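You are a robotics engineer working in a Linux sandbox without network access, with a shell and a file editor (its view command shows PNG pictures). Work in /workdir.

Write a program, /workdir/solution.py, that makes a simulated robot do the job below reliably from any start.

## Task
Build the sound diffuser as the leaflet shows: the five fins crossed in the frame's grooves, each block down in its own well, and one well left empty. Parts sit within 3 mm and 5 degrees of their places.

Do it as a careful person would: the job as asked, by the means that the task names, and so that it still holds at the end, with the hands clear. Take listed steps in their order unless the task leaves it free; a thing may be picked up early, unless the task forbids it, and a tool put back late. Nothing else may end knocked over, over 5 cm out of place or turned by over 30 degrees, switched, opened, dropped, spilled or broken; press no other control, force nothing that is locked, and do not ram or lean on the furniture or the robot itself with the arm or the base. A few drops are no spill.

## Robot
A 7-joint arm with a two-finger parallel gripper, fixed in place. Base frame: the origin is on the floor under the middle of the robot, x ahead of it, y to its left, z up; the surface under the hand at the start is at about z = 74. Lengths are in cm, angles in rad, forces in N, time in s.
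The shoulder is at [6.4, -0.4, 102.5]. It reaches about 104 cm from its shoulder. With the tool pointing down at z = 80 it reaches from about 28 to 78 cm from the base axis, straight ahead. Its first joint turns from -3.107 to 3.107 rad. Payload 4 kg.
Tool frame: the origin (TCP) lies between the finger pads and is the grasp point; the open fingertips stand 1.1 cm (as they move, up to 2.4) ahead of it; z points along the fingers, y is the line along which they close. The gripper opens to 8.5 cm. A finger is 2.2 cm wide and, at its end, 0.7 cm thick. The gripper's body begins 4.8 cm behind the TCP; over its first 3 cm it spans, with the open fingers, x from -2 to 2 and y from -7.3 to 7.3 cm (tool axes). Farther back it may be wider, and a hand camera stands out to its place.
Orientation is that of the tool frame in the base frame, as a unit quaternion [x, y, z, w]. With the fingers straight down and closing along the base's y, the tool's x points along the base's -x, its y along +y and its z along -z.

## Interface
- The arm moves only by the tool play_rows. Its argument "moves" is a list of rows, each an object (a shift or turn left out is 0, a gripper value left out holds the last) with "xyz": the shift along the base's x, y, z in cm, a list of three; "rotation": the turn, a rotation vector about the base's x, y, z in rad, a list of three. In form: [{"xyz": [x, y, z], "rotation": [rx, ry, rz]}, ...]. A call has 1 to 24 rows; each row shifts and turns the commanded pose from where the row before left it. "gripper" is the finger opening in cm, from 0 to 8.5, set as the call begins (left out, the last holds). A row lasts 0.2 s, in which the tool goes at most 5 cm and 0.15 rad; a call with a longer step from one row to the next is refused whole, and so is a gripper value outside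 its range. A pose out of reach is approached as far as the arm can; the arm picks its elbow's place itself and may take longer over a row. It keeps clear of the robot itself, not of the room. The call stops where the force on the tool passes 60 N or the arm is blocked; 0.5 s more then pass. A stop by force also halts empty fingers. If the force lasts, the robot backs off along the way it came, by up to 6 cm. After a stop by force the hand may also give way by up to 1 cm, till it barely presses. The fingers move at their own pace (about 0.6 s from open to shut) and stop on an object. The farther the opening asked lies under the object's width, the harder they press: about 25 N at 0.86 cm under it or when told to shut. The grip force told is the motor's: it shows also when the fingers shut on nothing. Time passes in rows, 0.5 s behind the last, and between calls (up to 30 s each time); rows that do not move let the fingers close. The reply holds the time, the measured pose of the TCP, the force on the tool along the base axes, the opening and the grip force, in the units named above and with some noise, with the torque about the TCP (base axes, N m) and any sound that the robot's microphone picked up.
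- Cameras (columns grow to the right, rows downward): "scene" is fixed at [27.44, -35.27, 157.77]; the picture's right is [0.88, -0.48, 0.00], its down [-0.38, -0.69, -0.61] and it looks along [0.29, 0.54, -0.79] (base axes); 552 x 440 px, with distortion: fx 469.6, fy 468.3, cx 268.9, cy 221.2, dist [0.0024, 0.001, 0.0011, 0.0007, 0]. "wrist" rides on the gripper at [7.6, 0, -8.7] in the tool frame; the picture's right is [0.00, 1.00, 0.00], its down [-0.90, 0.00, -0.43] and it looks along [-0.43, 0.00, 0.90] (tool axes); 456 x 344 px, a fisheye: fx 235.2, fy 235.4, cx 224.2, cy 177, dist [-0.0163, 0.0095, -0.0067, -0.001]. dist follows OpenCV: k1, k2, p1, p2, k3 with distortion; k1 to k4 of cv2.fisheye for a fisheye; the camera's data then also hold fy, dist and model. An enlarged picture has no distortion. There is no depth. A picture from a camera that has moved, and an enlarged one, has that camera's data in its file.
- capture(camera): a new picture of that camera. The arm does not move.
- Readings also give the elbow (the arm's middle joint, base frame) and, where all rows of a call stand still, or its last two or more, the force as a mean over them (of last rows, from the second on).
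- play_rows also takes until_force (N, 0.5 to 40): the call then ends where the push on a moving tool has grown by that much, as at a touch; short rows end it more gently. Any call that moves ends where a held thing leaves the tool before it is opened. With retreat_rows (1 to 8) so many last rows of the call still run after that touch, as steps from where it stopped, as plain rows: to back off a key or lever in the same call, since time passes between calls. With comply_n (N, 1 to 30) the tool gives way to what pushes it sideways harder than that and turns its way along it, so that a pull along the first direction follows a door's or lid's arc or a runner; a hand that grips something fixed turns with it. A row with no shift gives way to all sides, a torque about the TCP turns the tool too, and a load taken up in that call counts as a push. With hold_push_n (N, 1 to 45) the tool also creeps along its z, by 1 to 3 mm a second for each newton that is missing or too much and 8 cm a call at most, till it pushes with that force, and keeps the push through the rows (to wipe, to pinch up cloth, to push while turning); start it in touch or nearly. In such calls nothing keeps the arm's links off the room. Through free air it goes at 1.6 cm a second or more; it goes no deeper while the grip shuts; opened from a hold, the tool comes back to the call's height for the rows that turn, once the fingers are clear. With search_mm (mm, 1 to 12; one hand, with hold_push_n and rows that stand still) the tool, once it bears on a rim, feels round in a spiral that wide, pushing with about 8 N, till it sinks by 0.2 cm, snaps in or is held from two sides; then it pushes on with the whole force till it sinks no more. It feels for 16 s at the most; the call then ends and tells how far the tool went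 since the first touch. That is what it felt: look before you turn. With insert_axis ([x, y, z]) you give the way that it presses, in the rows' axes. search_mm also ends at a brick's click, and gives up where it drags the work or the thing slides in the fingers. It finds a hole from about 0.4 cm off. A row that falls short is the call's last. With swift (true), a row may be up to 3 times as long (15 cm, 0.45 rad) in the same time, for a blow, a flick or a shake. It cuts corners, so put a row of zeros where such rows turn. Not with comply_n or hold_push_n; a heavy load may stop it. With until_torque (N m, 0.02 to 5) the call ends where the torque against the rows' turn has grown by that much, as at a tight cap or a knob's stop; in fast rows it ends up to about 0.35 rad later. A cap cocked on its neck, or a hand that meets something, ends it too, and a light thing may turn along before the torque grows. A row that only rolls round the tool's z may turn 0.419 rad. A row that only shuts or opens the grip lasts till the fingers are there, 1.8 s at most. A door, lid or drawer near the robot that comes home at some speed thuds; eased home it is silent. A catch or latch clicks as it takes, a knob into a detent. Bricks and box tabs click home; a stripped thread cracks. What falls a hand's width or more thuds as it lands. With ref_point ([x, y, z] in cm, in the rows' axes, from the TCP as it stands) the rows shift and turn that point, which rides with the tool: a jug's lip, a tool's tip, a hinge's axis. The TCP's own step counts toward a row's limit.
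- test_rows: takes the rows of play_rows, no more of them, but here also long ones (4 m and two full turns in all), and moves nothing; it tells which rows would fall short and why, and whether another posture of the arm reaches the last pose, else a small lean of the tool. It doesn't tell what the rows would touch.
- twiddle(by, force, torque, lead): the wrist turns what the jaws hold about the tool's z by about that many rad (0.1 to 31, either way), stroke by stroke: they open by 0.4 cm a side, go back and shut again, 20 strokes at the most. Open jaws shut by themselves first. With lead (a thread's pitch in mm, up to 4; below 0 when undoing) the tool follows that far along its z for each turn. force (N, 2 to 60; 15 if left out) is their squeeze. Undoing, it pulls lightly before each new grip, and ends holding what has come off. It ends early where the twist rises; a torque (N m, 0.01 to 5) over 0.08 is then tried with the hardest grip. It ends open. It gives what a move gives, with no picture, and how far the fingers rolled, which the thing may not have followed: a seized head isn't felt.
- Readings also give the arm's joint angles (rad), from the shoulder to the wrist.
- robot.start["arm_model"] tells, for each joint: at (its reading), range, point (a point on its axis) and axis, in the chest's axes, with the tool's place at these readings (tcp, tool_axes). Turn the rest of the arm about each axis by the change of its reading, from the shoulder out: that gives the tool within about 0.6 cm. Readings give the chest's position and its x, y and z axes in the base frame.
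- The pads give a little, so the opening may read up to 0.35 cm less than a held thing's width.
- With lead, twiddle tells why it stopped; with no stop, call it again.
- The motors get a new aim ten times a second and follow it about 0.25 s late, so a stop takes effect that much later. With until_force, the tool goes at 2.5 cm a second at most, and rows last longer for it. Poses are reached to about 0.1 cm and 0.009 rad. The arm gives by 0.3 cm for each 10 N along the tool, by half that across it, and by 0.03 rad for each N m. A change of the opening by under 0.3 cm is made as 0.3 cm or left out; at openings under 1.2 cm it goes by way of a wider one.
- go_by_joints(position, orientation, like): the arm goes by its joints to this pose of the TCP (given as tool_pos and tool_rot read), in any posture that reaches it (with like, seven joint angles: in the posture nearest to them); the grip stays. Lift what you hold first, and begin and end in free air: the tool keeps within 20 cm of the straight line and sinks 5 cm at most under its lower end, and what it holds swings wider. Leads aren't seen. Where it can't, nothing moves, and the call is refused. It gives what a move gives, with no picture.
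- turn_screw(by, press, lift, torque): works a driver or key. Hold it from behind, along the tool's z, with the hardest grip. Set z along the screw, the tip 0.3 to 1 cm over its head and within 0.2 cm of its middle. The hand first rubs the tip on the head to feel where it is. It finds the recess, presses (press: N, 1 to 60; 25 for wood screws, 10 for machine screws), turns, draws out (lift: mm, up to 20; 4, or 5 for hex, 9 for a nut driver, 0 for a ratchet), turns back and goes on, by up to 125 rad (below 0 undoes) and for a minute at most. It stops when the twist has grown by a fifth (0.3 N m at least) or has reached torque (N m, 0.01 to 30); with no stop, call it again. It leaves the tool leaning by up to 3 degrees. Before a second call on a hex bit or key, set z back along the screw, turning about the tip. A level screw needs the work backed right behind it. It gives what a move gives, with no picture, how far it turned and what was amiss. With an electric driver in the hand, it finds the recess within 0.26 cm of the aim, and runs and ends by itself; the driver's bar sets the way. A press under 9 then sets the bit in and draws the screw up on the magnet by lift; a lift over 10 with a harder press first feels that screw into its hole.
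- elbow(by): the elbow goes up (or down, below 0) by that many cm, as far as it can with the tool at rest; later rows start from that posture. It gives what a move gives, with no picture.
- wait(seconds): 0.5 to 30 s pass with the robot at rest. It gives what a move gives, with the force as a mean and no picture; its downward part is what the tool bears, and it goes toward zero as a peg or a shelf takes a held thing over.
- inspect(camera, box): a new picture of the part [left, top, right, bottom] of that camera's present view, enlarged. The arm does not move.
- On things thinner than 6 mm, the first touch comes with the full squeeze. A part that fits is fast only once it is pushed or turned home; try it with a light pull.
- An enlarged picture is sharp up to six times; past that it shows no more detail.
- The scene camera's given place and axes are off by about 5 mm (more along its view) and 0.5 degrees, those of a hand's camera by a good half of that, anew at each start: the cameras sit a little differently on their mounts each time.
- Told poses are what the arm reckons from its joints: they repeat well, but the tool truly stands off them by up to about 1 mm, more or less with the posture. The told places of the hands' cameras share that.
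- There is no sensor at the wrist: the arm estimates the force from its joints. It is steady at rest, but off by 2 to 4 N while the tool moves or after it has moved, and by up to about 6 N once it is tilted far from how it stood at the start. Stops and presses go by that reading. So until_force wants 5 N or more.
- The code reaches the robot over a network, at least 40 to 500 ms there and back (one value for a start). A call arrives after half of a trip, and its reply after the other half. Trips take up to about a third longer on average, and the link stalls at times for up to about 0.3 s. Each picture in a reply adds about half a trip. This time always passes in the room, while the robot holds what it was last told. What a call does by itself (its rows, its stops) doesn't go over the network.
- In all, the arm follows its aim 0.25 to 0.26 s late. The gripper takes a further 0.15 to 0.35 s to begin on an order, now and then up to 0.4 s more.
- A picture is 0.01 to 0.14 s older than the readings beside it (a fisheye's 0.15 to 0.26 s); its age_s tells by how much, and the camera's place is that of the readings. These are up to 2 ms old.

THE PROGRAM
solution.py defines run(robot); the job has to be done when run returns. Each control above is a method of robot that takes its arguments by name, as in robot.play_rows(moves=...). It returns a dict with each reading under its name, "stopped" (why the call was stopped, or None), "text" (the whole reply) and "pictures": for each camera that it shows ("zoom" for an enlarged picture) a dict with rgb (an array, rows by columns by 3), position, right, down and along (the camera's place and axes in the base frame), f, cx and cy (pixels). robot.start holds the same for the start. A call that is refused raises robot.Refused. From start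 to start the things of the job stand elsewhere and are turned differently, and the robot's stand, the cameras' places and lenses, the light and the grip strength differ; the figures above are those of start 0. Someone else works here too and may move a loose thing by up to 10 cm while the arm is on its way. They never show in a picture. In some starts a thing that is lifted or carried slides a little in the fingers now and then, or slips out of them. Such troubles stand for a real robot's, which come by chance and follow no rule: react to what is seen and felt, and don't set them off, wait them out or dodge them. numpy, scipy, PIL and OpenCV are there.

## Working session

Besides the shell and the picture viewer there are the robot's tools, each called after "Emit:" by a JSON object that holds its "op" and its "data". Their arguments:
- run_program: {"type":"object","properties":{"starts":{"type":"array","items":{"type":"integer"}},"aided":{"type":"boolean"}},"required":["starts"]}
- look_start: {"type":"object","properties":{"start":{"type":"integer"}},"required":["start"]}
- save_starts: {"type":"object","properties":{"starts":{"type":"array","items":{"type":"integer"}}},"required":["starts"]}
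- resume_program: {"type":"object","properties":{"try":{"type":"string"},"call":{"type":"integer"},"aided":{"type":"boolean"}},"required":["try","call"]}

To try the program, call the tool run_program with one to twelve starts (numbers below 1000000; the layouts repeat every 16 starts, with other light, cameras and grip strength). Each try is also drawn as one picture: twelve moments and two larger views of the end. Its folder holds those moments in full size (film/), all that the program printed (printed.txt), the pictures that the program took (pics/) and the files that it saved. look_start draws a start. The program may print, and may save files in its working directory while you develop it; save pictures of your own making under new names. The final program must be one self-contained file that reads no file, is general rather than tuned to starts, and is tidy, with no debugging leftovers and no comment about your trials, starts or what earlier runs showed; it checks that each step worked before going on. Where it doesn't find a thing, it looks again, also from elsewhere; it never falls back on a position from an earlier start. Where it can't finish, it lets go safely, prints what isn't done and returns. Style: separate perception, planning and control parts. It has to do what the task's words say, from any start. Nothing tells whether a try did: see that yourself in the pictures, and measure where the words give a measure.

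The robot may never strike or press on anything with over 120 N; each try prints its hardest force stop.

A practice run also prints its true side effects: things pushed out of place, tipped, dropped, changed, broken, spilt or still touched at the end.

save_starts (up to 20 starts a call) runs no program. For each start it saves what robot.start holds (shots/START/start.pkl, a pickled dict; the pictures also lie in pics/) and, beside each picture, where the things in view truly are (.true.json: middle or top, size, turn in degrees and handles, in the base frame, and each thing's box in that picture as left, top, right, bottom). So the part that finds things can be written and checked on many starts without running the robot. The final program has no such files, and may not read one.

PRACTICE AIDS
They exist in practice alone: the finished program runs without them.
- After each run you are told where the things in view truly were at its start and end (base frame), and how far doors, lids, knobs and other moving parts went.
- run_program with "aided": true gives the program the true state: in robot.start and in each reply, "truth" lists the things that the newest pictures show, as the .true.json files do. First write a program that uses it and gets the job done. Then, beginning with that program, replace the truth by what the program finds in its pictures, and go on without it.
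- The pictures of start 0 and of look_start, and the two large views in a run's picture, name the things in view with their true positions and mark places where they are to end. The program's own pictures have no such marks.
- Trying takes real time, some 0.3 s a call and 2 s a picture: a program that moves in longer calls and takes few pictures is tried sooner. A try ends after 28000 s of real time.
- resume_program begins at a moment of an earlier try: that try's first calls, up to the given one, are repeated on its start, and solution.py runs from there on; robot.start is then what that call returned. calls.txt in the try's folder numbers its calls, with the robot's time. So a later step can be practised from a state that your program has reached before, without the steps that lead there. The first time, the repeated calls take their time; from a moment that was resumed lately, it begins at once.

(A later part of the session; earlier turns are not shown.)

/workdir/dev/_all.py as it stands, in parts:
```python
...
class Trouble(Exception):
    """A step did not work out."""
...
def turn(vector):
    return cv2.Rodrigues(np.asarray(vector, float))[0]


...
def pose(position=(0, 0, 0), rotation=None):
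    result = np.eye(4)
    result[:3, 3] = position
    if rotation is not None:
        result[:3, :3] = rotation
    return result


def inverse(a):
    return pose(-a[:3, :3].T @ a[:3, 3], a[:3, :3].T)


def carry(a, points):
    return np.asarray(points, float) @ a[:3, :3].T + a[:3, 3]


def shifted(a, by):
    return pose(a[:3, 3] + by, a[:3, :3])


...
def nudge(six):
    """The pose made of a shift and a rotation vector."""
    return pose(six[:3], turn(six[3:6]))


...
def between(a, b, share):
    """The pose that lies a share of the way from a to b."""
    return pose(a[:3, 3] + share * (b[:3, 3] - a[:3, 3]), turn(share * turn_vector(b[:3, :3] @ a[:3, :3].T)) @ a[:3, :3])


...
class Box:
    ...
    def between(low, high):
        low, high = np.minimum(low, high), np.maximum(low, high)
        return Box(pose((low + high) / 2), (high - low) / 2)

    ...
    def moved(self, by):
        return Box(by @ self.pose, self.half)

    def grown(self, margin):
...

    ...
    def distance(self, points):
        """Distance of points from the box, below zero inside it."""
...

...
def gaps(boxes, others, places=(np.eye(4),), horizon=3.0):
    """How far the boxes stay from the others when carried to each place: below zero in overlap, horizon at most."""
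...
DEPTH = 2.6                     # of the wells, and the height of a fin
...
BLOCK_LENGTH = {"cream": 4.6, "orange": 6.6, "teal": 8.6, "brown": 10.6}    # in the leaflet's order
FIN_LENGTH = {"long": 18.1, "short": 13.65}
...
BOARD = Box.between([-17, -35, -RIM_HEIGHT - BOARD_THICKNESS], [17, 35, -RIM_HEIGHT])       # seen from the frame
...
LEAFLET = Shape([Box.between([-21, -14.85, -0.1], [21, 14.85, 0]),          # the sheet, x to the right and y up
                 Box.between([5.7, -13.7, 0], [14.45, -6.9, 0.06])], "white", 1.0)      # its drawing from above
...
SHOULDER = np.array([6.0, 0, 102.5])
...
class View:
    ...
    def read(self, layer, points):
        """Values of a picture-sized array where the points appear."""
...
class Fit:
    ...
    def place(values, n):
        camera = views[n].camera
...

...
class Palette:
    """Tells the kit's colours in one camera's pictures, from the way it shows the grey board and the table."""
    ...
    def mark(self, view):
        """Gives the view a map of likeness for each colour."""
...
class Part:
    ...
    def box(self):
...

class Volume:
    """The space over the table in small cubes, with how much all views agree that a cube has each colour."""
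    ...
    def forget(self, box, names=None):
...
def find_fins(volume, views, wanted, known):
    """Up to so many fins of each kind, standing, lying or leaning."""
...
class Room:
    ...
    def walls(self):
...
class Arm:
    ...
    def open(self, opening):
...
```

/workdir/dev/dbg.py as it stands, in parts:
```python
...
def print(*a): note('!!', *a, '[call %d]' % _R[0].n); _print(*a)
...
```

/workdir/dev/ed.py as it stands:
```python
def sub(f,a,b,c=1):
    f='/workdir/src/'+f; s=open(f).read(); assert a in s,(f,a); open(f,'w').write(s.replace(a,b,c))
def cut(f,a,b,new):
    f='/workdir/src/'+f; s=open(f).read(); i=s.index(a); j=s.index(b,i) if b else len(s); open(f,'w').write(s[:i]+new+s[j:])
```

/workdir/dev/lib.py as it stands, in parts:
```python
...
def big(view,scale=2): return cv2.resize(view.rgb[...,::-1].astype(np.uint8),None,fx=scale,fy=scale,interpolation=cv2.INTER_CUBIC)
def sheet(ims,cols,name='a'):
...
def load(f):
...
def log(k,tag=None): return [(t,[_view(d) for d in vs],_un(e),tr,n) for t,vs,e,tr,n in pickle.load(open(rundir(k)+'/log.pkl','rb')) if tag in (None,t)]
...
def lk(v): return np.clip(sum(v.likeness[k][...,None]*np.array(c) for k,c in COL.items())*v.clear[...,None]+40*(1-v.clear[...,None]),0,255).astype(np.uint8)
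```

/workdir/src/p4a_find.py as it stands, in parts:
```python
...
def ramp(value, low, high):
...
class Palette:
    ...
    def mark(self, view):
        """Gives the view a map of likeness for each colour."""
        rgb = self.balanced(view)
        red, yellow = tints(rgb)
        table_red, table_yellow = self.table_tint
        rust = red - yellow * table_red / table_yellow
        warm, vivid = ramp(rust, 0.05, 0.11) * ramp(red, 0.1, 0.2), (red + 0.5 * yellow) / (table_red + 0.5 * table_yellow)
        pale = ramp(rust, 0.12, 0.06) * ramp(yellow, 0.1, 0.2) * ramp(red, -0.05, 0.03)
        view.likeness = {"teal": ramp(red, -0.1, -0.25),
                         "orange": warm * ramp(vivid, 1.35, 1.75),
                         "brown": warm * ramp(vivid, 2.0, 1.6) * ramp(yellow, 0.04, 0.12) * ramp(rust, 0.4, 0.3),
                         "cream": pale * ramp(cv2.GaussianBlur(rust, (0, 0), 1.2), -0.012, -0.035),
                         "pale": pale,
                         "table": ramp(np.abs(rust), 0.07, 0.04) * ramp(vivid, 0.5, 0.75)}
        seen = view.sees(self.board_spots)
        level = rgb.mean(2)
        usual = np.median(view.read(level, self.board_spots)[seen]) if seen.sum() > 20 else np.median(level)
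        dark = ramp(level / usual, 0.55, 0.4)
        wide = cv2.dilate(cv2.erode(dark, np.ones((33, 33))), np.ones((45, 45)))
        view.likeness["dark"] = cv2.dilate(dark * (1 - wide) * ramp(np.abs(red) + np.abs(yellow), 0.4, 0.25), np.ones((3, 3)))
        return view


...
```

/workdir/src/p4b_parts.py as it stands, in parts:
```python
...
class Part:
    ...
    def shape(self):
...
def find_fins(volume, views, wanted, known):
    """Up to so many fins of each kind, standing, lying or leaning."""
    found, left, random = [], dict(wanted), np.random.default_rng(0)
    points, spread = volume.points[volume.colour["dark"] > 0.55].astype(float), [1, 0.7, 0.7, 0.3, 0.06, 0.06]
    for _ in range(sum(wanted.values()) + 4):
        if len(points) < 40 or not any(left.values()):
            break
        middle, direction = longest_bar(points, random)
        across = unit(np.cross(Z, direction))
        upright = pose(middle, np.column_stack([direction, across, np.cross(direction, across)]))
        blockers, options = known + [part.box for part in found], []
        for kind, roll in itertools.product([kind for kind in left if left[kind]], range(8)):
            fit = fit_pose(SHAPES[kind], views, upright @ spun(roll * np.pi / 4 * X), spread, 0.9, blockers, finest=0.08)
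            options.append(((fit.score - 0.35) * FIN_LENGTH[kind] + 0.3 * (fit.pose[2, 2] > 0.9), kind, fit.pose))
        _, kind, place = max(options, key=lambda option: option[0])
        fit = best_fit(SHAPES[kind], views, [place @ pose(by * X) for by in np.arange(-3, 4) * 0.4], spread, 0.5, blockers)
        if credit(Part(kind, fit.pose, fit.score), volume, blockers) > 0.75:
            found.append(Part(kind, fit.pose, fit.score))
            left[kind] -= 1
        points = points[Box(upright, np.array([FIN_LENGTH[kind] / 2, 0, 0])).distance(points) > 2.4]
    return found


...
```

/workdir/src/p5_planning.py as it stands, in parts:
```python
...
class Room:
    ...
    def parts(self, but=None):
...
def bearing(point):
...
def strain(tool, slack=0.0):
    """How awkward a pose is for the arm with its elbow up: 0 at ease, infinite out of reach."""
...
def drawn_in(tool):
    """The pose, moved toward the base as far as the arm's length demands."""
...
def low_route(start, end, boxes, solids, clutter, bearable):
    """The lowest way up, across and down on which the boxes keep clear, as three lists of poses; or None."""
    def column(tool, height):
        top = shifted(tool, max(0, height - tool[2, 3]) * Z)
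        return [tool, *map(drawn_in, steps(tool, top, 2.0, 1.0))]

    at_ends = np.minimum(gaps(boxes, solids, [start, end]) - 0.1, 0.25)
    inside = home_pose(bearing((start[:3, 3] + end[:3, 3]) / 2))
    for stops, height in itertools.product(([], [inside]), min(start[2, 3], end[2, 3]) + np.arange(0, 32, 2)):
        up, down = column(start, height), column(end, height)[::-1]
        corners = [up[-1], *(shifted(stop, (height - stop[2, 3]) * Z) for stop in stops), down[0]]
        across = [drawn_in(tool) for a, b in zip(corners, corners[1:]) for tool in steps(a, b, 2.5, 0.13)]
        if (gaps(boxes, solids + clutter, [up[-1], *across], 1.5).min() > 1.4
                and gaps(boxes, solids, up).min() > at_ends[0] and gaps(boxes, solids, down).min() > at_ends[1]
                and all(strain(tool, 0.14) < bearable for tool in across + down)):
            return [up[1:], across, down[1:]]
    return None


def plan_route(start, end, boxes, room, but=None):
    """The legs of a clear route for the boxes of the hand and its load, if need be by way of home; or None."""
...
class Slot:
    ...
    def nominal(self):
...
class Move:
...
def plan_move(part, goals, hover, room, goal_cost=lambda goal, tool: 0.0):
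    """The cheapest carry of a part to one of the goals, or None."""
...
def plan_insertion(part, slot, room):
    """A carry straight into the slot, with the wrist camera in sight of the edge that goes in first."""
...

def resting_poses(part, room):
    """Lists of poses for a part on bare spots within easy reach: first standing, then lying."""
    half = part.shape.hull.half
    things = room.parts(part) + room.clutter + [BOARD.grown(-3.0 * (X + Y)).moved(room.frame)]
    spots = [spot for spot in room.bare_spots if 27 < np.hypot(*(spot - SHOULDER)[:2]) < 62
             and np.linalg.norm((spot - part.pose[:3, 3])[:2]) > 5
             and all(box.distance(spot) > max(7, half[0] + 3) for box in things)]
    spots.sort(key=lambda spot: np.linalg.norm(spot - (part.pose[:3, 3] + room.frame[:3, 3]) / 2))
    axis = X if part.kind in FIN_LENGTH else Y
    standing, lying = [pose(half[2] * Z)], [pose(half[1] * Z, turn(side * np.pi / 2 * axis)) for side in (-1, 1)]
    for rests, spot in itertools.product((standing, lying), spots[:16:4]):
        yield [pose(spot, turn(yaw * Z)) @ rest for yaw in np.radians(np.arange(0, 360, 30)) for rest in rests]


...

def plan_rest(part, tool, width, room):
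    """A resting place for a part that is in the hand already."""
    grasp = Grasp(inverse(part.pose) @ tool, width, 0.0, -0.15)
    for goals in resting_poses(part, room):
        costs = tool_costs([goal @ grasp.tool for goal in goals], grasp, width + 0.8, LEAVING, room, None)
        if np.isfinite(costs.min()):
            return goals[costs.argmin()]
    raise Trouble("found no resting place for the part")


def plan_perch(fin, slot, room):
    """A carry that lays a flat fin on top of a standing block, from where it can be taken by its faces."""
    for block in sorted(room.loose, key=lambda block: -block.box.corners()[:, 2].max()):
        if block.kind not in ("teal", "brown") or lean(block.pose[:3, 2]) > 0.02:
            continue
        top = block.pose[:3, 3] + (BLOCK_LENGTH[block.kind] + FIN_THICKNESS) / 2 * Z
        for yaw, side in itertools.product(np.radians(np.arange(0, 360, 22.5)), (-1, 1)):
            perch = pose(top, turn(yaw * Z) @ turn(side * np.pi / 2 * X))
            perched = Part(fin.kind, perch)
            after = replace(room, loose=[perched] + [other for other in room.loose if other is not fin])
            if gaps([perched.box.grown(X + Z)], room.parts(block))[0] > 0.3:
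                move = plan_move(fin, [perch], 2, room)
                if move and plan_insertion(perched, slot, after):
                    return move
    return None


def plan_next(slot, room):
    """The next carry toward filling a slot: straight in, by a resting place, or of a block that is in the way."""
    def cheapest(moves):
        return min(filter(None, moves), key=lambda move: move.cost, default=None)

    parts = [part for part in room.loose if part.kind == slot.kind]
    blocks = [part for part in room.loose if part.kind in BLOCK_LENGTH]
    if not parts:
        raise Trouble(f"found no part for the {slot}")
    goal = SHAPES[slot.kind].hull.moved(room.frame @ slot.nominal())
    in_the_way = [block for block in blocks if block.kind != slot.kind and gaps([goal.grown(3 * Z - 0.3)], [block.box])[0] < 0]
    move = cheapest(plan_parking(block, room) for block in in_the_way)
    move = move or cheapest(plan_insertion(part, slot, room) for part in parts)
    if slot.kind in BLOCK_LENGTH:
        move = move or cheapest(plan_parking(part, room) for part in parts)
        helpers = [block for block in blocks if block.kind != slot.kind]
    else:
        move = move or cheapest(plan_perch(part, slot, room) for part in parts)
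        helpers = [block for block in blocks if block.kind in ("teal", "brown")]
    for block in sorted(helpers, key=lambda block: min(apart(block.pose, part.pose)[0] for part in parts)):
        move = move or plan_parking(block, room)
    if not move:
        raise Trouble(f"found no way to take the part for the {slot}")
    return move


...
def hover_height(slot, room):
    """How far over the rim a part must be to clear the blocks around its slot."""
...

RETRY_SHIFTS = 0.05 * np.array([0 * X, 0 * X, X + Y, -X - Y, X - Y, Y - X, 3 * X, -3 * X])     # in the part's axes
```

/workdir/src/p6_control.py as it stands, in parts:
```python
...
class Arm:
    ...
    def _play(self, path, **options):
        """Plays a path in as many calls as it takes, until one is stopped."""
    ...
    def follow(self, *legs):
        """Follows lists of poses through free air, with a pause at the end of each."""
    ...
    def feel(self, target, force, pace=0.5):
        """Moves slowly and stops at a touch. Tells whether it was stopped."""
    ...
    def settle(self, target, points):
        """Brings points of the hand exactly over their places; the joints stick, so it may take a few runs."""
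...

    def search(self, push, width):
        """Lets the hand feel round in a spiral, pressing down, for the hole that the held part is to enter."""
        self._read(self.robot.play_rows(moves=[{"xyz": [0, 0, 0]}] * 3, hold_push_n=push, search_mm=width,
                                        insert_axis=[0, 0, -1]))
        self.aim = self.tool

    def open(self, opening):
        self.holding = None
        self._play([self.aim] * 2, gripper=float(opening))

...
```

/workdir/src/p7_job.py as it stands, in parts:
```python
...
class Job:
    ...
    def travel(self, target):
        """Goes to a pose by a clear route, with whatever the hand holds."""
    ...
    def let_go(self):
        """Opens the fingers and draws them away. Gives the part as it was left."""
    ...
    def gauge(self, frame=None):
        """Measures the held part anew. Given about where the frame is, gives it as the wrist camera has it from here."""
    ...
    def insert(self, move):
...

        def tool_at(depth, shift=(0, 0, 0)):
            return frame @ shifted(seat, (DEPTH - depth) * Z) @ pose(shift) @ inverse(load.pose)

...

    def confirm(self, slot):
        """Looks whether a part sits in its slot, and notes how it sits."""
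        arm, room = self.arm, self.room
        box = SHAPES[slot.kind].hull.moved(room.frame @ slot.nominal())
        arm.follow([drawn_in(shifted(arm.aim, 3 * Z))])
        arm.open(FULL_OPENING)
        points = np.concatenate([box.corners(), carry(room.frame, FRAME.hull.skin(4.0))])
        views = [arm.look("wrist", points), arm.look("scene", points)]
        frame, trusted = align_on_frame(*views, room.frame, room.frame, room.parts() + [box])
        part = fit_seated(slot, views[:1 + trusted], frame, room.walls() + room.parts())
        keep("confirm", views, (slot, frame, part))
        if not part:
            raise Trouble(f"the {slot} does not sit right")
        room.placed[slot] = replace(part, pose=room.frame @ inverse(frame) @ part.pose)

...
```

View /workdir/runs/013_start34/film.png

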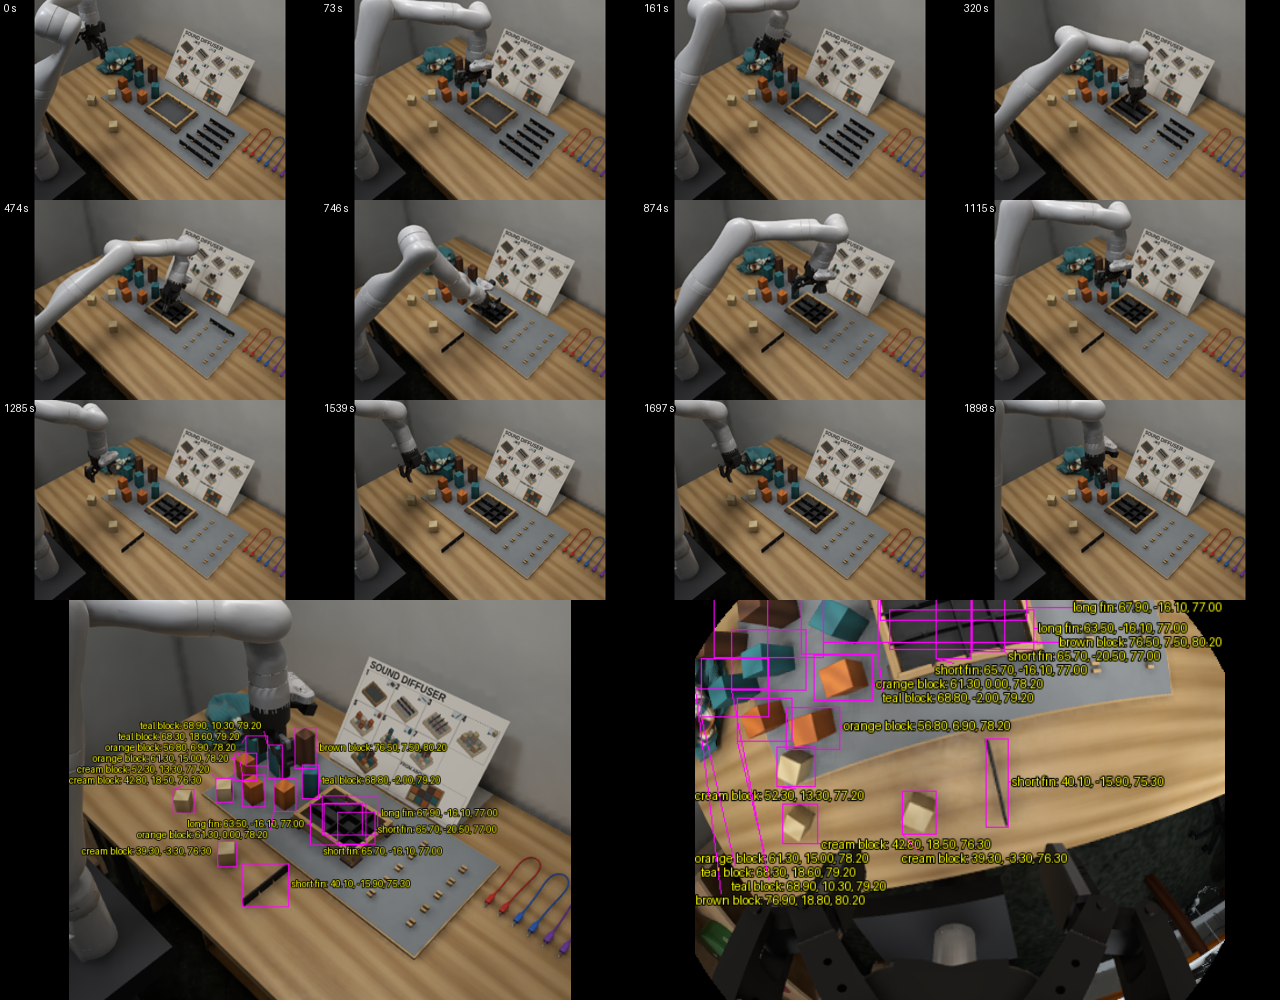

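```bash
cd /workdir; cat > dev/t30.py <<'E'
exec(open('/workdir/dev/lib.py').read())
def note(*a): print(*a)
S=log('013_start34','survey'); tag,views,room,tr,n=S[4]
W=[v for v in views if v.fisheye]; P=Palette(W,room.frame); [P.mark(v) for v in W]; sc=[v for v in views if not v.fisheye]; Palette(sc,room.frame).mark(sc[0])
known=room.walls()+[p.box for p in room.placed.values()]+[LEAFLET.hull.moved(room.leaflet)]
vol=Volume(views,room.frame,known)
for b in room.loose: vol.forget(b.box.grown(1.0),['dark'])
pts=vol.points[vol.colour['dark']>0.55]; print(len(pts))
lab,k=ndimage.label(vol.colour['dark']>0.55,np.ones((3,3,3)))
for i in range(1,k+1):
    q=vol.points[lab==i]
    if len(q)>8: print(len(q),q.min(0),q.max(0))
print(find_fins(vol,views,{'short':1,'long':0},known+[b.box for b in room.loose]))
sheet([np.hstack([big(v,0.7),cv2.resize(lk(v),None,fx=.7,fy=.7)]) for v in W],2)
E
python3 dev/t30.py
```

```text
146
18 [ 59.857 -10.574  77.84 ] [61.056 -8.772 81.44 ]
30 [ 63.455 -12.379  78.44 ] [65.256 -8.779 82.64 ]
24 [65.911 31.419 74.84 ] [66.514 35.02  80.84 ]
11 [ 67.654 -12.383  79.04 ] [68.257 -9.383 80.84 ]
14 [ 84.435 -27.405  78.44 ] [ 86.234 -25.004  80.24 ]
      cand short [ 64.778 -10.39   80.057] 0.22 0.2 -0.31
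      cand short [66.669 31.457 78.741] 0.19 0.21 3.0
      cand short [ 84.865 -25.901  78.294] 0.26 0.11 -3.49
[]
```

View /workdir/pics/a.png

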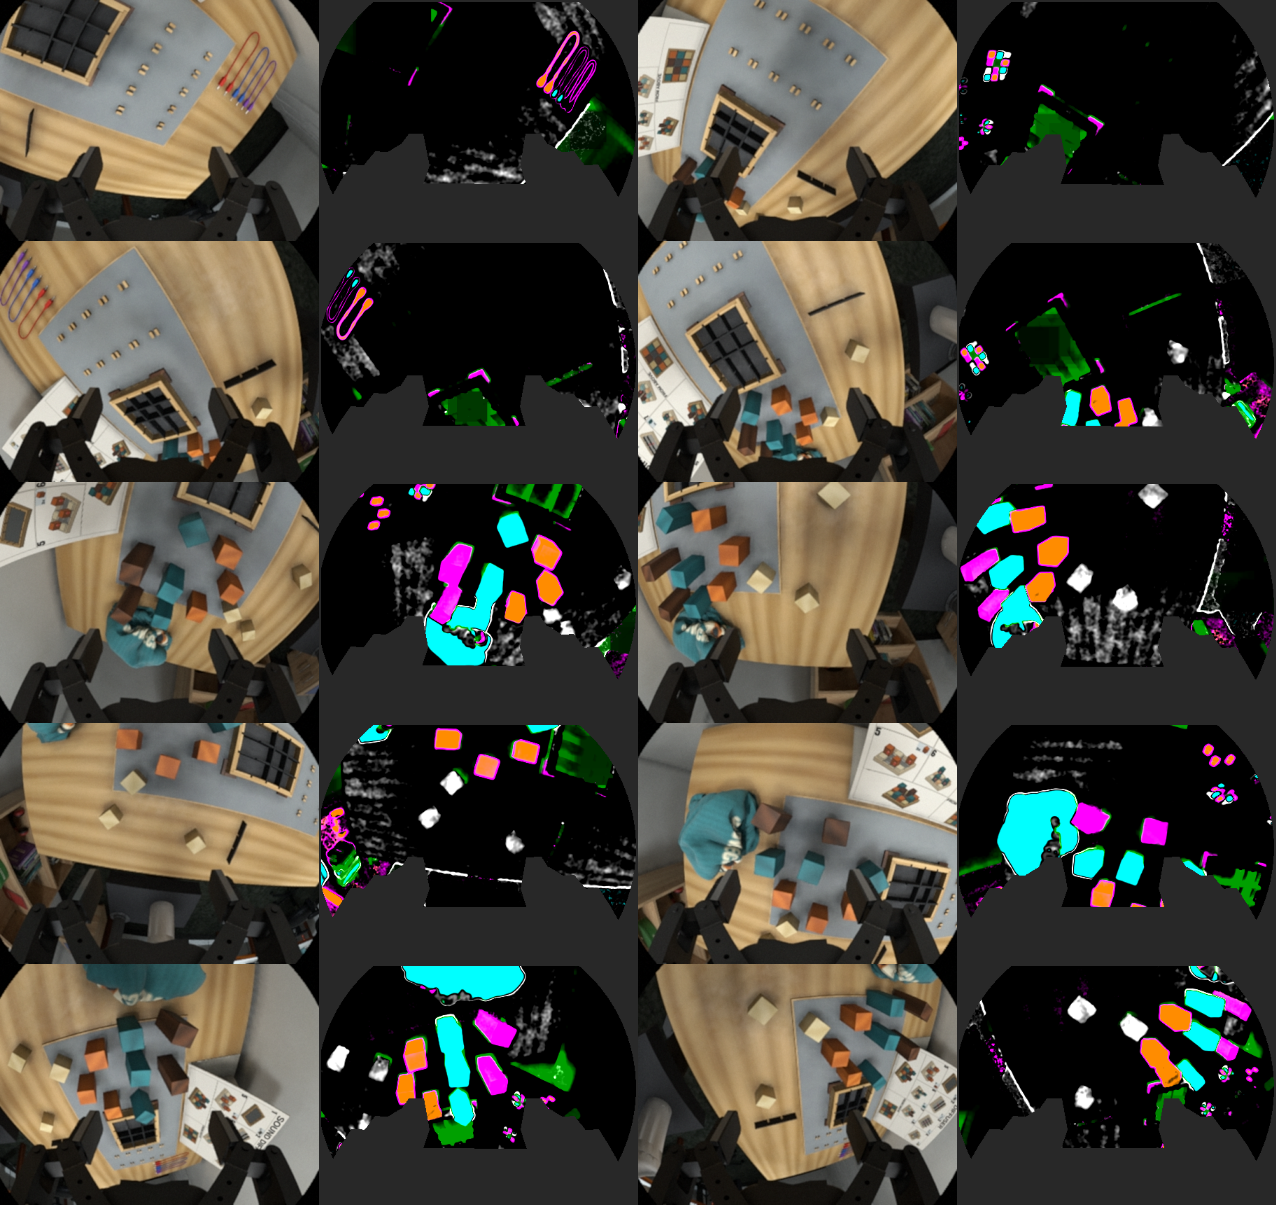

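```bash
cd /workdir; python3 - <<'E'
exec(open('dev/ed.py').read())
sub('p4a_find.py','''        view.likeness["dark"] = cv2.dilate(dark * (1 - wide) * ramp(np.abs(red) + np.abs(yellow), 0.4, 0.25), np.ones((3, 3)))
''','''        dull = ramp(np.abs(rust), 0.2, 0.1) * ramp(np.ptp(rgb, axis=2) / usual, 0.5, 0.35)
        view.likeness["dark"] = cv2.dilate(dark * (1 - wide) * dull, np.ones((3, 3)))
''')
E
python3 dev/t30.py
```

```text
586
197 [ 33.448 -16.551  74.24 ] [ 46.649 -15.338  76.64 ]
86 [ 59.854 -12.976  77.84 ] [62.853 -8.172 85.64 ]
71 [ 62.858 -12.379  78.44 ] [65.854 -8.176 84.44 ]
16 [65.911 32.02  75.44 ] [66.514 34.419 79.64 ]
100 [ 66.458 -14.787  77.84 ] [71.251 -8.181 83.84 ]
11 [66.505 27.818 79.64 ] [67.107 29.019 82.64 ]
24 [ 84.436 -27.405  78.44 ] [ 86.234 -24.404  80.24 ]
11 [ 86.233 -28.007  76.64 ] [ 86.836 -25.007  77.84 ]
      cand short [ 39.999 -15.757  75.439] 0.58 0.88 3.0
[Part(kind='short', pose=array([[  1.   ,  -0.006,  -0.003,  39.999],
       [  0.006,   0.999,   0.05 , -15.757],
       [  0.002,  -0.05 ,   0.999,  75.439],
       [  0.   ,   0.   ,   0.   ,   1.   ]]), score=np.float64(0.5759700959908308))]
```

View /workdir/pics/a.png

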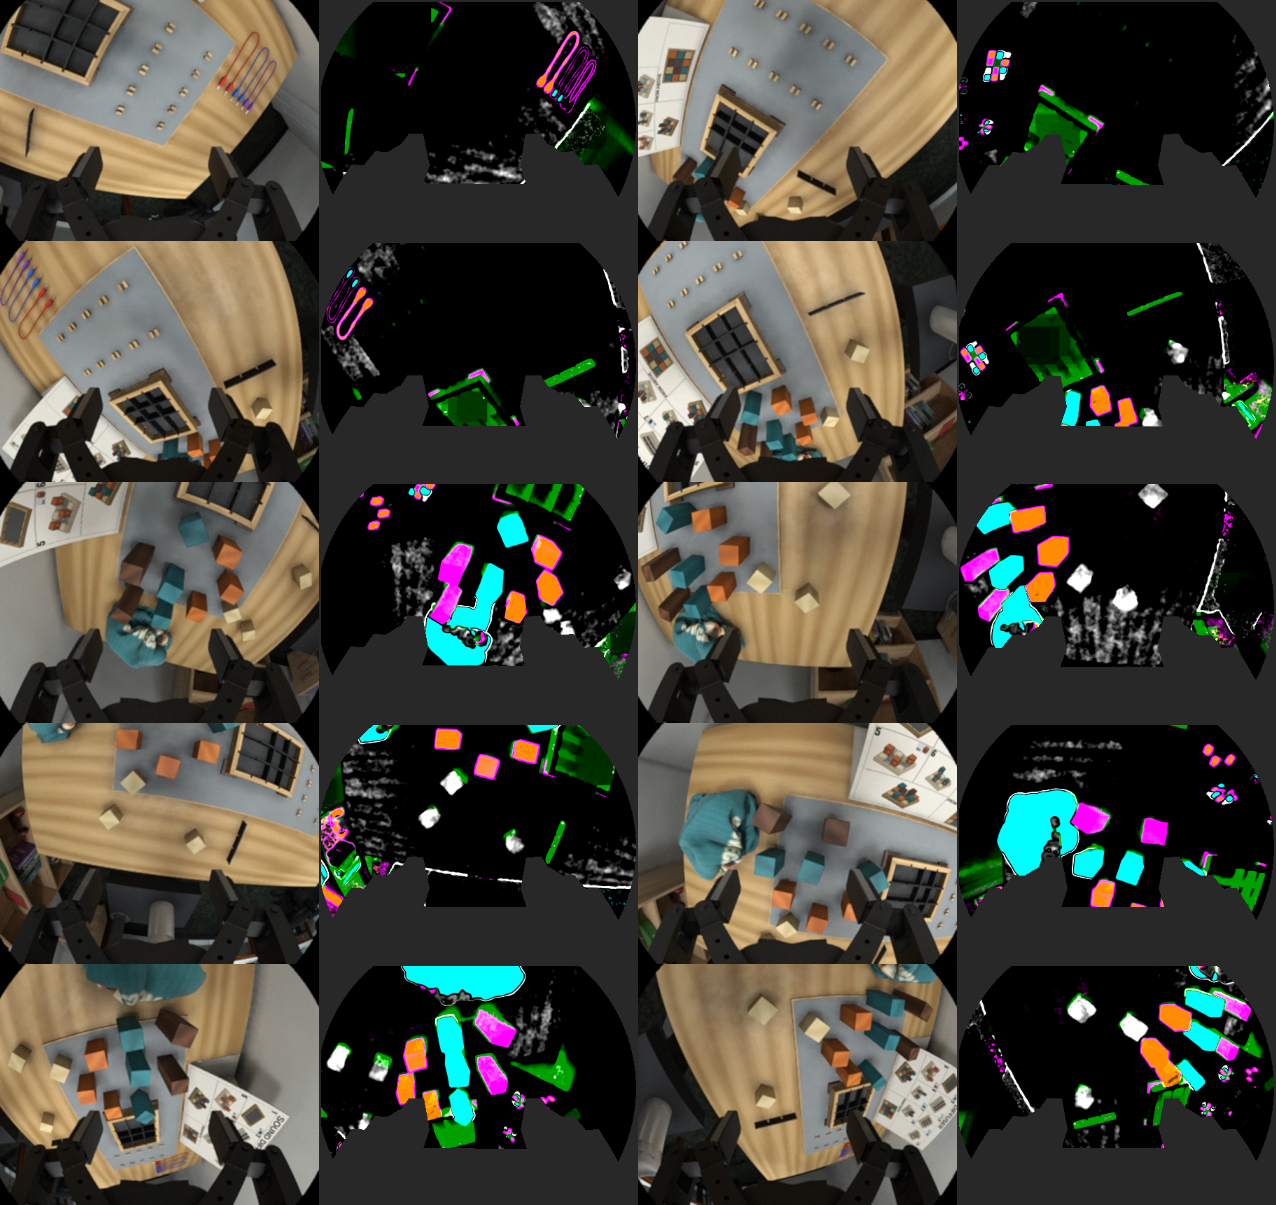

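```bash
cd /workdir; python3 - <<'E'
exec(open('dev/ed.py').read())
cut('p5_planning.py','def resting_poses(part, room):','def plan_rest(','''def resting_spots(part, room):
    """A few bare spots, well apart, where the arm is at ease."""
    def remoteness(spot):
        return abs(np.hypot(*(spot - SHOULDER)[:2]) - 46) + 0.15 * np.linalg.norm(spot - room.frame[:3, 3])

    things, spots = room.parts() + room.clutter + [BOARD.grown(-3.0 * (X + Y)).moved(room.frame)], []
    for spot in sorted(room.bare_spots, key=remoteness):
        if (np.hypot(*(spot - SHOULDER)[:2]) > 27 and all(np.linalg.norm(spot - other) > 8 for other in spots)
                and all(box.distance(spot) > max(7, part.shape.hull.half[0] + 3) for box in things)):
            spots.append(spot)
    return spots[:4]


def standing_poses(part, room):
    """A list of poses for each resting spot."""
    return [[pose(spot + part.shape.hull.half * Z, turn(yaw * Z)) for yaw in np.radians(np.arange(0, 360, 30))]
            for spot in resting_spots(part, room)]


def lying_poses(part, room):
    """A list of poses for each resting spot and each line that the part may lie along."""
    axis = X if part.kind in FIN_LENGTH else Y
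    return [[pose(spot + part.shape.hull.half[1] * Z, turn((bearing(spot) + yaw + flip) * Z) @ turn(side * np.pi / 2 * axis))
             for flip in (0, np.pi) for side in (-1, 1)]
            for spot in resting_spots(part, room) for yaw in np.radians([90, 0, 45, 135])]


def outcome(move, room):
    """The part and the room as they will be after a carry to a resting place."""
    rested = Part(move.part.kind, move.goal)
    return rested, replace(room, loose=[rested] + [other for other in room.loose if other is not move.part])


def plan_parking(part, places, room, helps=lambda part, room: True):
    """A carry to the first of the resting places that can be reached and that helps."""
    moves = (plan_move(part, goals, 2, room) for goals in places)
    return next((move for move in moves if move and helps(*outcome(move, room))), None)


def plan_clearing(block, room):
    """A carry that takes a block out of the way."""
    return plan_parking(block, standing_poses(block, room) + lying_poses(block, room), room)


def plan_regrasp(part, slot, room):
    """A carry that stands a part where it can be taken for its slot, or lays it where it can be stood up."""
    def can_insert(part, room):
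        return plan_insertion(part, slot, room)

    def stand_up(part, room):
        return plan_parking(part, standing_poses(part, room), room, can_insert)

    return stand_up(part, room) or plan_parking(part, lying_poses(part, room), room,
                                                lambda *rested: can_insert(*rested) or stand_up(*rested))


''')
sub('p5_planning.py','for goals in resting_poses(part, room):\n        costs','for goals in standing_poses(part, room) + lying_poses(part, room):\n        costs')
sub('p5_planning.py','move = cheapest(plan_parking(block, room) for block in in_the_way)','move = cheapest(plan_clearing(block, room) for block in in_the_way)')
sub('p5_planning.py','cheapest(plan_parking(part, room) for part in parts)','cheapest(plan_regrasp(part, slot, room) for part in parts)')
sub('p5_planning.py','move = move or plan_parking(block, room)','move = move or plan_clearing(block, room)')
cut('p5_planning.py','''            perched = Part(fin.kind, perch)''','''    return None


def plan_next''','''            if gaps([fin.shape.hull.grown(X + Z).moved(perch)], room.parts(block))[0] > 0.3:
                move = plan_parking(fin, [[perch]], room, lambda perched, after: plan_insertion(perched, slot, after))
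                if move:
                    return move
''')
cut('p5_planning.py','\n\nRETRY_SHIFTS',None,'''

def tight_passes(kind, attempt):
    """The spans of depth over which a part is swayed so that it finds its gaps: at the rim, and where fins cross."""
    if kind in BLOCK_LENGTH:
        return [(-0.3, 0.7)] if attempt else []
    return [(-0.3, 0.7), (1.0, 2.0)] if kind == "short" else [(-0.3, 0.7)]

''')
cut('p6_control.py','    def search(self','    def open(self','''    def sway(self, start, end, across, along):
        """Goes slowly from start to end, swaying to and fro by two shifts, so that a held part drops into its gap."""
        shares = np.arange(1, 49) / 48
        waves = np.sin(2 * np.pi * np.outer(shares, [8, 3])) * ramp(shares, 1.0, 0.75)[:, None]
        self._play([shifted(between(start, end, share), wave @ [across, along]) for share, wave in zip(shares, waves)],
                   until_force=25)

''')
cut('p7_job.py','        def tool_at(depth, shift','    def confirm(','''        def tool_at(depth):
            return frame @ shifted(seat, (DEPTH - depth) * Z) @ inverse(load.pose)

        def depths():
            return -carry(inverse(frame) @ arm.tool @ load.pose, foot)[:, 2]

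        frame, clear = room.frame, hover_height(slot, room)
        self.travel(drawn_in(tool_at(-clear)))
        frame = self.gauge(frame)
        for attempt in range(6):
            if np.isinf(strain(tool_at(-0.5), 0.1)):
                raise Trouble("the part has turned too far in the fingers")
            arm.follow([drawn_in(tool_at(min(depths().max(), -0.6)))])
            if arm.feel(tool_at(-0.5), 8):
                note("    met something above the rim", depths())
                arm.feel(drawn_in(shifted(arm.aim, Z)), 25)
                frame = self.gauge(frame)
                continue
            if attempt or clear > 1.2 or slot.kind in FIN_LENGTH:
                frame = self.gauge(frame)
            arm.settle(tool_at(-0.35), carry(load.pose, foot))
            along, across = (0.16 + 0.04 * min(attempt, 3)) * (frame @ seat)[:3, :2].T
            for top, bottom in tight_passes(slot.kind, attempt):
                arm.feel(tool_at(top), 12, 0.2)
                arm.sway(tool_at(top), tool_at(bottom), across, along)
                frame = self.gauge(frame)
                note("    stage", bottom, depths(), arm.force)
                if depths().min() < bottom - 0.45:
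                    break
            else:
                arm.feel(tool_at(DEPTH + 0.6), 8, 0.25)
                note("    down", attempt, depths(), arm.force)
                if depths().max() > DEPTH - 0.3:
                    arm.feel(shifted(arm.aim, 0.15 * Z), 20)
                    self.let_go()
                    return
            arm.feel(shifted(arm.aim, (depths().max() + 0.8) * Z), 25)
            frame = self.gauge(frame)
        raise Trouble(f"the {slot} does not go in")

''')
sub('p4b_parts.py','range(sum(wanted.values()) + 4)','range(sum(wanted.values()) + 7)')
E
cat > dev/x_bias.py <<'E'

_gauge, _insert, _B = Job.gauge, Job.insert, [np.eye(4)]
_rng = np.random.default_rng(int(time.time()))
def _g(self, frame=None):
    f = _gauge(self, None if frame is None else frame)
    return None if f is None else f @ _B[0]
def _i(self, move):
    b = np.zeros(6); b[:2] = _rng.choice([-1, 1], 2) * _rng.uniform(0.08, 0.18, 2); b[5] = _rng.uniform(-0.01, 0.01)
    c = pose(move.slot.nominal()[:3, 3]); _B[0] = c @ nudge(b) @ inverse(c); note('    BIAS', b[:2], round(b[5] * 1000))
    return _insert(self, move)
Job.gauge, Job.insert = _g, _i
_slots = slots_in_order
def slots_in_order(plan): return _slots(plan)
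_adv = Job.advance
class _Done(Exception): pass
def _a(self, slot):
    if len(self.room.placed) >= 8: raise _Done()
    return _adv(self, slot)
Job.advance = _a
E
dev/build.sh dbg.py x_bias.py; timeout 560 python3 dev/t13.py 2>&1 | tail -40
```

```text
0 [60.7 14. ] 28 l0@0.0 l-10@0.0 s0@0.0 s0@0.0 s0@0.0 c0 c0 c-7 o0 o0 o0 t0 t-7 t15 b15 b-30
1 [60.7 14. ] 25 l0@0.0 l-10@0.0 s0@0.0 s0@0.0 s0@0.0 c0 c0 c0 o0 o0 o0 t0 t7 t15 b15 b-30(2.1)
2 [ 65.7 -16. ] 46 l0@0.0 l0@0.0 s10@-0.0 s-10@4.1(2.0) s30@-4.1(5.2) c0 c-7 c-15 o0 o0 o0 t0 t15 t0 b7 b15
   lying cream [41.2, 14.6, 75.9] 98.0 90
3 [60.7 -1. ] 46 l0@0.0 l0@0.0 s0@0.0 s0@0.0 s0@0.0 c0 c-15 c-90P(3.6) c-30(2.6) o0 o0 o0 t0 t0 t0 b0 b7
4 [60.7 14. ] 29 l0@0.0 l-10@0.0 s0@0.0 s0@0.0 s0@0.0 c0 c0 c-7 o0 o0 o7 t0 t7 t15 b15 b-38
5 [60.7 14. ] 20 l0@0.0 l-10@0.0 s0@0.0 s0@0.0 s0@0.0 c0 c0 c0 o0 o0 o7 t0 t7 t15 b15 b-38
   lying cream [39.7, 40.4, 75.9] 84.0 90
6 [60.7 14. ] 28 l0@0.0 l-10@0.0 s0@0.0 s0@0.0 s0@0.0 c0 c7 c60P(2.4) c0 o0 o0 o0 t0 t7 t15 b15 b-30
7 [65.7 -6. ] 29 l0@0.0 l0@0.0 s0@0.0 s-10@0.0 s-20@-0.4 c0 c-7 c-7 o0 o0 o0 t0 t0 t0 b7 b15
   lying brown [89.3, 34.7, 75.9] -179.0 90
8 [65.7 -1. ] 30 l0@0.0 l0@0.0 s0@0.0 s0@0.0 s-10@0.0 c0 c0 c-7 o0 o0 o0 t0 t0 t7 b7 b-38(3.5)
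   lying brown [80.0, 13.1, 76.4] 147.0 95
9 [ 60.7 -26. ] 69 l0@0.0 l0@0.0 s10@-0.0 s-20@-0.4 s30@0.4(5.0) c-7 c-7 c-15 o0 o0 o0 t0 t15 t0 b0 b-38(3.0)
   lying brown [71.9, 53.8, 78.9] 83.0 47
10 [60.7 14. ] 35 l0@0.0 l-10@0.0 s0@0.0 s0@0.0 s0@0.0 c0 c0 c-7 o0 o0 o0 t0 t7 t15 b15 b-75P(2.7) b0
   lying orange [53.0, 43.0, 75.9] -97.0 90
11 [60.7  4. ] 33 l0@0.0 l0@0.0 s0@0.0 s0@0.0 s0@0.0 c0 c-15 c-15 o0 o0 o-38(2.1) t0 t0 t7 b7 b15
12 [65.7 -6. ] 44 l0@0.0 l0@0.0 s0@0.0 s-10@0.0 s-20@-0.4 c0 c0 c-7 o0 o0 o0 t0 t0 t0 b7 b15
13 [60.7 14. ] 25 l0@0.0 l-10@0.0 s0@0.0 s0@0.0 s0@0.0 c0 c0 c0 o0 o0 o7 t15 t0 t7 b15 b-30
14 [60.7 14. ] 24 l0@0.0 l-10@0.0 s0@0.0 s0@0.0 s0@0.0 c0 c0 c0 o0 o0 o0 t0 t7 t15 b15 b22P b0
15 [ 60.7 -16. ] 29 l0@0.0 l0@0.0 s0@0.0 s-10@0.0 s-20@-0.4 c-7 c-15 c-15 o0 o0 o0 t0 t0 t0 b0 b0
```

Emit:
{"op": "run_program", "data": {"starts": [34,25,12,5], "aided": true}}

```text
start 34: the program ran to its end; ended at 665 s after 330 calls; force stops 0; side effects: none; picture: runs/014_start34/film.png
truly, at the start (base frame, cm): long fin middle [54.7, -40.0, 76.2], turned -90.0 degrees; long fin middle [59.7, -40.0, 76.2], turned -90.0 degrees; short fin middle [64.7, -40.0, 76.2], turned -90.0 degrees; short fin middle [69.7, -40.0, 76.2], turned -90.0 degrees; short fin middle [74.7, -40.0, 76.2], turned -90.0 degrees; cream block middle [42.8, 18.5, 76.3], turned 130.0 degrees; cream block middle [52.3, 13.3, 77.2], turned 48.0 degrees; cream block middle [39.3, -3.3, 76.3], turned -131.0 degrees; orange block middle [61.3, 15.0, 78.2], turned -90.0 degrees; orange block middle [56.8, 6.9, 78.2], turned 83.0 degrees; orange block middle [61.3, 0.0, 78.2], turned -90.0 degrees; teal block middle [68.3, 18.6, 79.2], turned -89.0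 degrees; teal block middle [68.9, 10.3, 79.2], turned 170.0 degrees; teal block middle [68.8, -2.0, 79.2], turned -139.0 degrees; brown block middle [76.9, 18.8, 80.2], turned 67.0 degrees; brown block middle [76.5, 7.5, 80.2], turned -90.0 degrees
truly, at the end (base frame, cm): long fin middle [63.6, -16.0, 77.0], turned 90.0 degrees; long fin middle [68.0, -16.0, 77.0], turned 90.0 degrees; short fin middle [65.8, -20.3, 77.0], turned 180.0 degrees; short fin middle [65.8, -15.9, 77.0], turned -180.0 degrees; short fin middle [65.8, -11.6, 77.0], turned 0.0 degrees; cream block middle [61.4, -9.4, 78.0], turned -180.0 degrees; cream block middle [61.3, -22.5, 78.0], turned 90.0 degrees; cream block middle [70.2, -13.7, 78.0], turned 0.0 degrees; orange block middle [61.3, 15.0, 78.2], turned -90.0 degrees; orange block middle [56.8, 6.9, 78.2], turned 83.0 degrees; orange block middle [61.3, 0.0, 78.2], turned -90.0 degrees; teal block middle [68.3, 18.6, 79.2], turned -89.0 degrees; teal block middle [68.9, 10.3, 79.2], turned 170.0 degrees; teal block middle [68.8, -2.0, 79.2], turned -139.0 degrees; brown block middle [76.9, 18.8, 80.2], turned 67.0 degrees; brown block middle [76.5, 7.5, 80.2], turned -90.0 degrees
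Traceback (most recent call last):
  File "solution.py", line 1880, in run
    try: _run(_R[0])
         ~~~~^^^^^^^
  File "solution.py", line 1839, in run
    job.build()
    ~~~~~~~~~^^
  File "solution.py", line 1829, in build
    self.advance(slot)
    ~~~~~~~~~~~~^^^^^^
  File "solution.py", line 1902, in _a
    if len(self.room.placed) >= 8: raise _Done()
                                   ^^^^^^^^^^^^^
<run_path>._Done

start 25: the program ran to its end; ended at 1017 s after 466 calls; force stops 0; side effects: none; picture: runs/014_start25/film.png
truly, at the start (base frame, cm): long fin middle [49.7, -50.0, 76.2], turned -90.0 degrees; long fin middle [54.7, -50.0, 76.2], turned -90.0 degrees; short fin middle [59.7, -50.0, 76.2], turned -90.0 degrees; short fin middle [64.7, -50.0, 76.2], turned -90.0 degrees; short fin middle [69.7, -50.0, 76.2], turned -90.0 degrees; cream block middle [44.6, 7.3, 77.2], turned 36.0 degrees; cream block middle [49.3, -6.3, 77.2], turned 127.0 degrees; cream block middle [40.6, -8.4, 76.3], turned -180.0 degrees; orange block middle [56.3, 5.0, 78.2], turned -90.0 degrees; orange block middle [56.3, -2.5, 78.2], turned -90.0 degrees; orange block middle [56.3, -10.0, 78.2], turned -90.0 degrees; teal block middle [62.5, 4.2, 79.2], turned -162.0 degrees; teal block middle [63.9, -2.5, 79.2], turned -90.0 degrees; teal block middle [65.3, -11.6, 79.2], turned -118.0 degrees; brown block middle [80.0, 13.1, 76.4], turned 147.0 degrees; brown block middle [69.5, 0.0, 80.2], turned -179.0 degrees
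truly, at the end (base frame, cm): long fin middle [58.6, -25.9, 77.0], turned -90.0 degrees; long fin middle [63.0, -25.9, 77.0], turned 90.0 degrees; short fin middle [60.8, -30.2, 77.0], turned 0.0 degrees; short fin middle [60.8, -25.9, 77.0], turned -180.0 degrees; short fin middle [60.8, -21.4, 77.0], turned 0.0 degrees; cream block middle [56.4, -19.3, 78.0], turned 0.0 degrees; cream block middle [56.3, -32.4, 78.0], turned 90.0 degrees; cream block middle [65.2, -23.6, 78.0], turned -90.0 degrees; orange block middle [56.3, 5.1, 78.2], turned -90.0 degrees; orange block middle [56.3, -2.4, 78.2], turned -90.0 degrees; orange block middle [56.3, -9.9, 78.2], turned -90.0 degrees; teal block middle [62.5, 4.3, 79.2], turned -162.0 degrees; teal block middle [63.9, -2.4, 79.2], turned -90.0 degrees; teal block middle [65.3, -11.5, 79.2], turned -118.0 degrees; brown block middle [80.0, 13.2, 76.4], turned 146.0 degrees; brown block middle [69.5, 0.1, 80.2], turned -179.0 degrees
short fin (0,): the part slipped out of the fingers
Traceback (most recent call last):
  File "solution.py", line 1880, in run
    try: _run(_R[0])
         ~~~~^^^^^^^
  File "solution.py", line 1839, in run
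    job.build()
    ~~~~~~~~~^^
  File "solution.py", line 1829, in build
    self.advance(slot)
    ~~~~~~~~~~~~^^^^^^
  File "solution.py", line 1902, in _a
    if len(self.room.placed) >= 8: raise _Done()
                                   ^^^^^^^^^^^^^
<run_path>._Done

start 12: the program ran to its end; ended at 690 s after 344 calls; force stops 0; side effects: none; picture: runs/014_start12/film.png
truly, at the start (base frame, cm): long fin middle [54.7, -30.0, 76.2], turned -90.0 degrees; long fin middle [59.7, -30.0, 76.2], turned -90.0 degrees; short fin middle [64.7, -30.0, 76.2], turned -90.0 degrees; short fin middle [69.7, -30.0, 76.2], turned -90.0 degrees; short fin middle [74.7, -30.0, 76.2], turned -90.0 degrees; cream block middle [42.0, 27.4, 76.3], turned -140.0 degrees; cream block middle [50.8, 15.7, 77.2], turned 126.0 degrees; cream block middle [52.2, 3.5, 77.2], turned -118.0 degrees; orange block middle [56.4, 24.6, 78.2], turned -54.0 degrees; orange block middle [61.3, 17.5, 78.2], turned -90.0 degrees; orange block middle [61.3, 10.0, 78.2], turned -90.0 degrees; teal block middle [68.9, 25.0, 79.2], turned -90.0 degrees; teal block middle [68.1, 17.0, 79.2], turned 158.0 degrees; teal block middle [66.8, 10.4, 79.2], turned 180.0 degrees; brown block middle [76.5, 25.0, 80.2], turned -90.0 degrees; brown block middle [76.5, 17.5, 80.2], turned -90.0 degrees
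truly, at the end (base frame, cm): long fin middle [63.5, -5.9, 77.0], turned 90.0 degrees; long fin middle [67.9, -5.9, 77.0], turned 90.0 degrees; short fin middle [65.7, -10.2, 77.0], turned 0.0 degrees; short fin middle [65.7, -5.9, 77.0], turned -180.0 degrees; short fin middle [65.7, -1.5, 77.0], turned -180.0 degrees; cream block middle [70.1, -3.6, 78.0], turned -90.0 degrees; cream block middle [61.2, -12.4, 78.0], turned 90.0 degrees; cream block middle [61.4, 0.7, 78.0], turned -180.0 degrees; orange block middle [56.4, 24.6, 78.2], turned -54.0 degrees; orange block middle [61.3, 17.5, 78.2], turned -90.0 degrees; orange block middle [61.3, 10.0, 78.2], turned -90.0 degrees; teal block middle [68.9, 25.1, 79.2], turned -90.0 degrees; teal block middle [68.1, 17.1, 79.2], turned 158.0 degrees; teal block middle [66.8, 10.5, 79.2], turned 180.0 degrees; brown block middle [76.5, 25.1, 80.2], turned -90.0 degrees; brown block middle [76.5, 17.6, 80.2], turned -90.0 degrees
Traceback (most recent call last):
  File "solution.py", line 1880, in run
    try: _run(_R[0])
         ~~~~^^^^^^^
  File "solution.py", line 1839, in run
    job.build()
    ~~~~~~~~~^^
  File "solution.py", line 1829, in build
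    self.advance(slot)
    ~~~~~~~~~~~~^^^^^^
  File "solution.py", line 1902, in _a
    if len(self.room.placed) >= 8: raise _Done()
                                   ^^^^^^^^^^^^^
<run_path>._Done

start 5: the program ran to its end; ended at 678 s after 362 calls; force stops 0; side effects: none; picture: runs/014_start5/film.png
truly, at the start (base frame, cm): long fin middle [49.7, -10.0, 76.2], turned -90.0 degrees; long fin middle [54.7, -10.0, 76.2], turned -90.0 degrees; short fin middle [59.7, -10.0, 76.2], turned -90.0 degrees; short fin middle [64.7, -10.0, 76.2], turned -90.0 degrees; short fin middle [69.7, -10.0, 76.2], turned -90.0 degrees; cream block middle [50.2, 44.1, 77.2], turned 8.0 degrees; cream block middle [41.2, 36.7, 76.7], turned 72.0 degrees; cream block middle [48.2, 26.7, 77.2], turned -27.0 degrees; orange block middle [53.7, 52.6, 77.3], turned -65.0 degrees; orange block middle [56.3, 37.5, 78.2], turned -90.0 degrees; orange block middle [56.3, 30.0, 78.2], turned -90.0 degrees; teal block middle [67.0, 46.4, 79.2], turned 115.0 degrees; teal block middle [64.1, 38.7, 79.2], turned 138.0 degrees; teal block middle [63.9, 30.0, 79.2], turned -90.0 degrees; brown block middle [74.7, 46.5, 80.2], turned -90.0 degrees; brown block middle [71.2, 39.7, 80.2], turned 89.0 degrees
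truly, at the end (base frame, cm): long fin middle [62.9, 14.1, 77.0], turned -90.0 degrees; long fin middle [58.6, 14.1, 77.0], turned -90.0 degrees; short fin middle [60.8, 9.7, 77.0], turned 0.0 degrees; short fin middle [60.8, 14.1, 77.0], turned 0.0 degrees; short fin middle [60.8, 18.5, 77.0], turned -180.0 degrees; cream block middle [56.3, 7.6, 78.0], turned 0.0 degrees; cream block middle [65.2, 16.4, 78.0], turned 0.0 degrees; cream block middle [56.4, 20.7, 78.0], turned 0.0 degrees; orange block middle [53.7, 52.6, 77.3], turned -65.0 degrees; orange block middle [56.3, 37.5, 78.2], turned -90.0 degrees; orange block middle [56.3, 30.0, 78.2], turned -90.0 degrees; teal block middle [67.0, 46.4, 79.2], turned 115.0 degrees; teal block middle [64.1, 38.7, 79.2], turned 138.0 degrees; teal block middle [63.9, 30.0, 79.2], turned -90.0 degrees; brown block middle [74.7, 46.5, 80.2], turned -89.0 degrees; brown block middle [71.2, 39.7, 80.2], turned 89.0 degrees
Traceback (most recent call last):
  File "solution.py", line 1880, in run
    try: _run(_R[0])
         ~~~~^^^^^^^
  File "solution.py", line 1839, in run
    job.build()
    ~~~~~~~~~^^
  File "solution.py", line 1829, in build
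    self.advance(slot)
    ~~~~~~~~~~~~^^^^^^
  File "solution.py", line 1902, in _a
    if len(self.room.placed) >= 8: raise _Done()
                                   ^^^^^^^^^^^^^
<run_path>._Done
```

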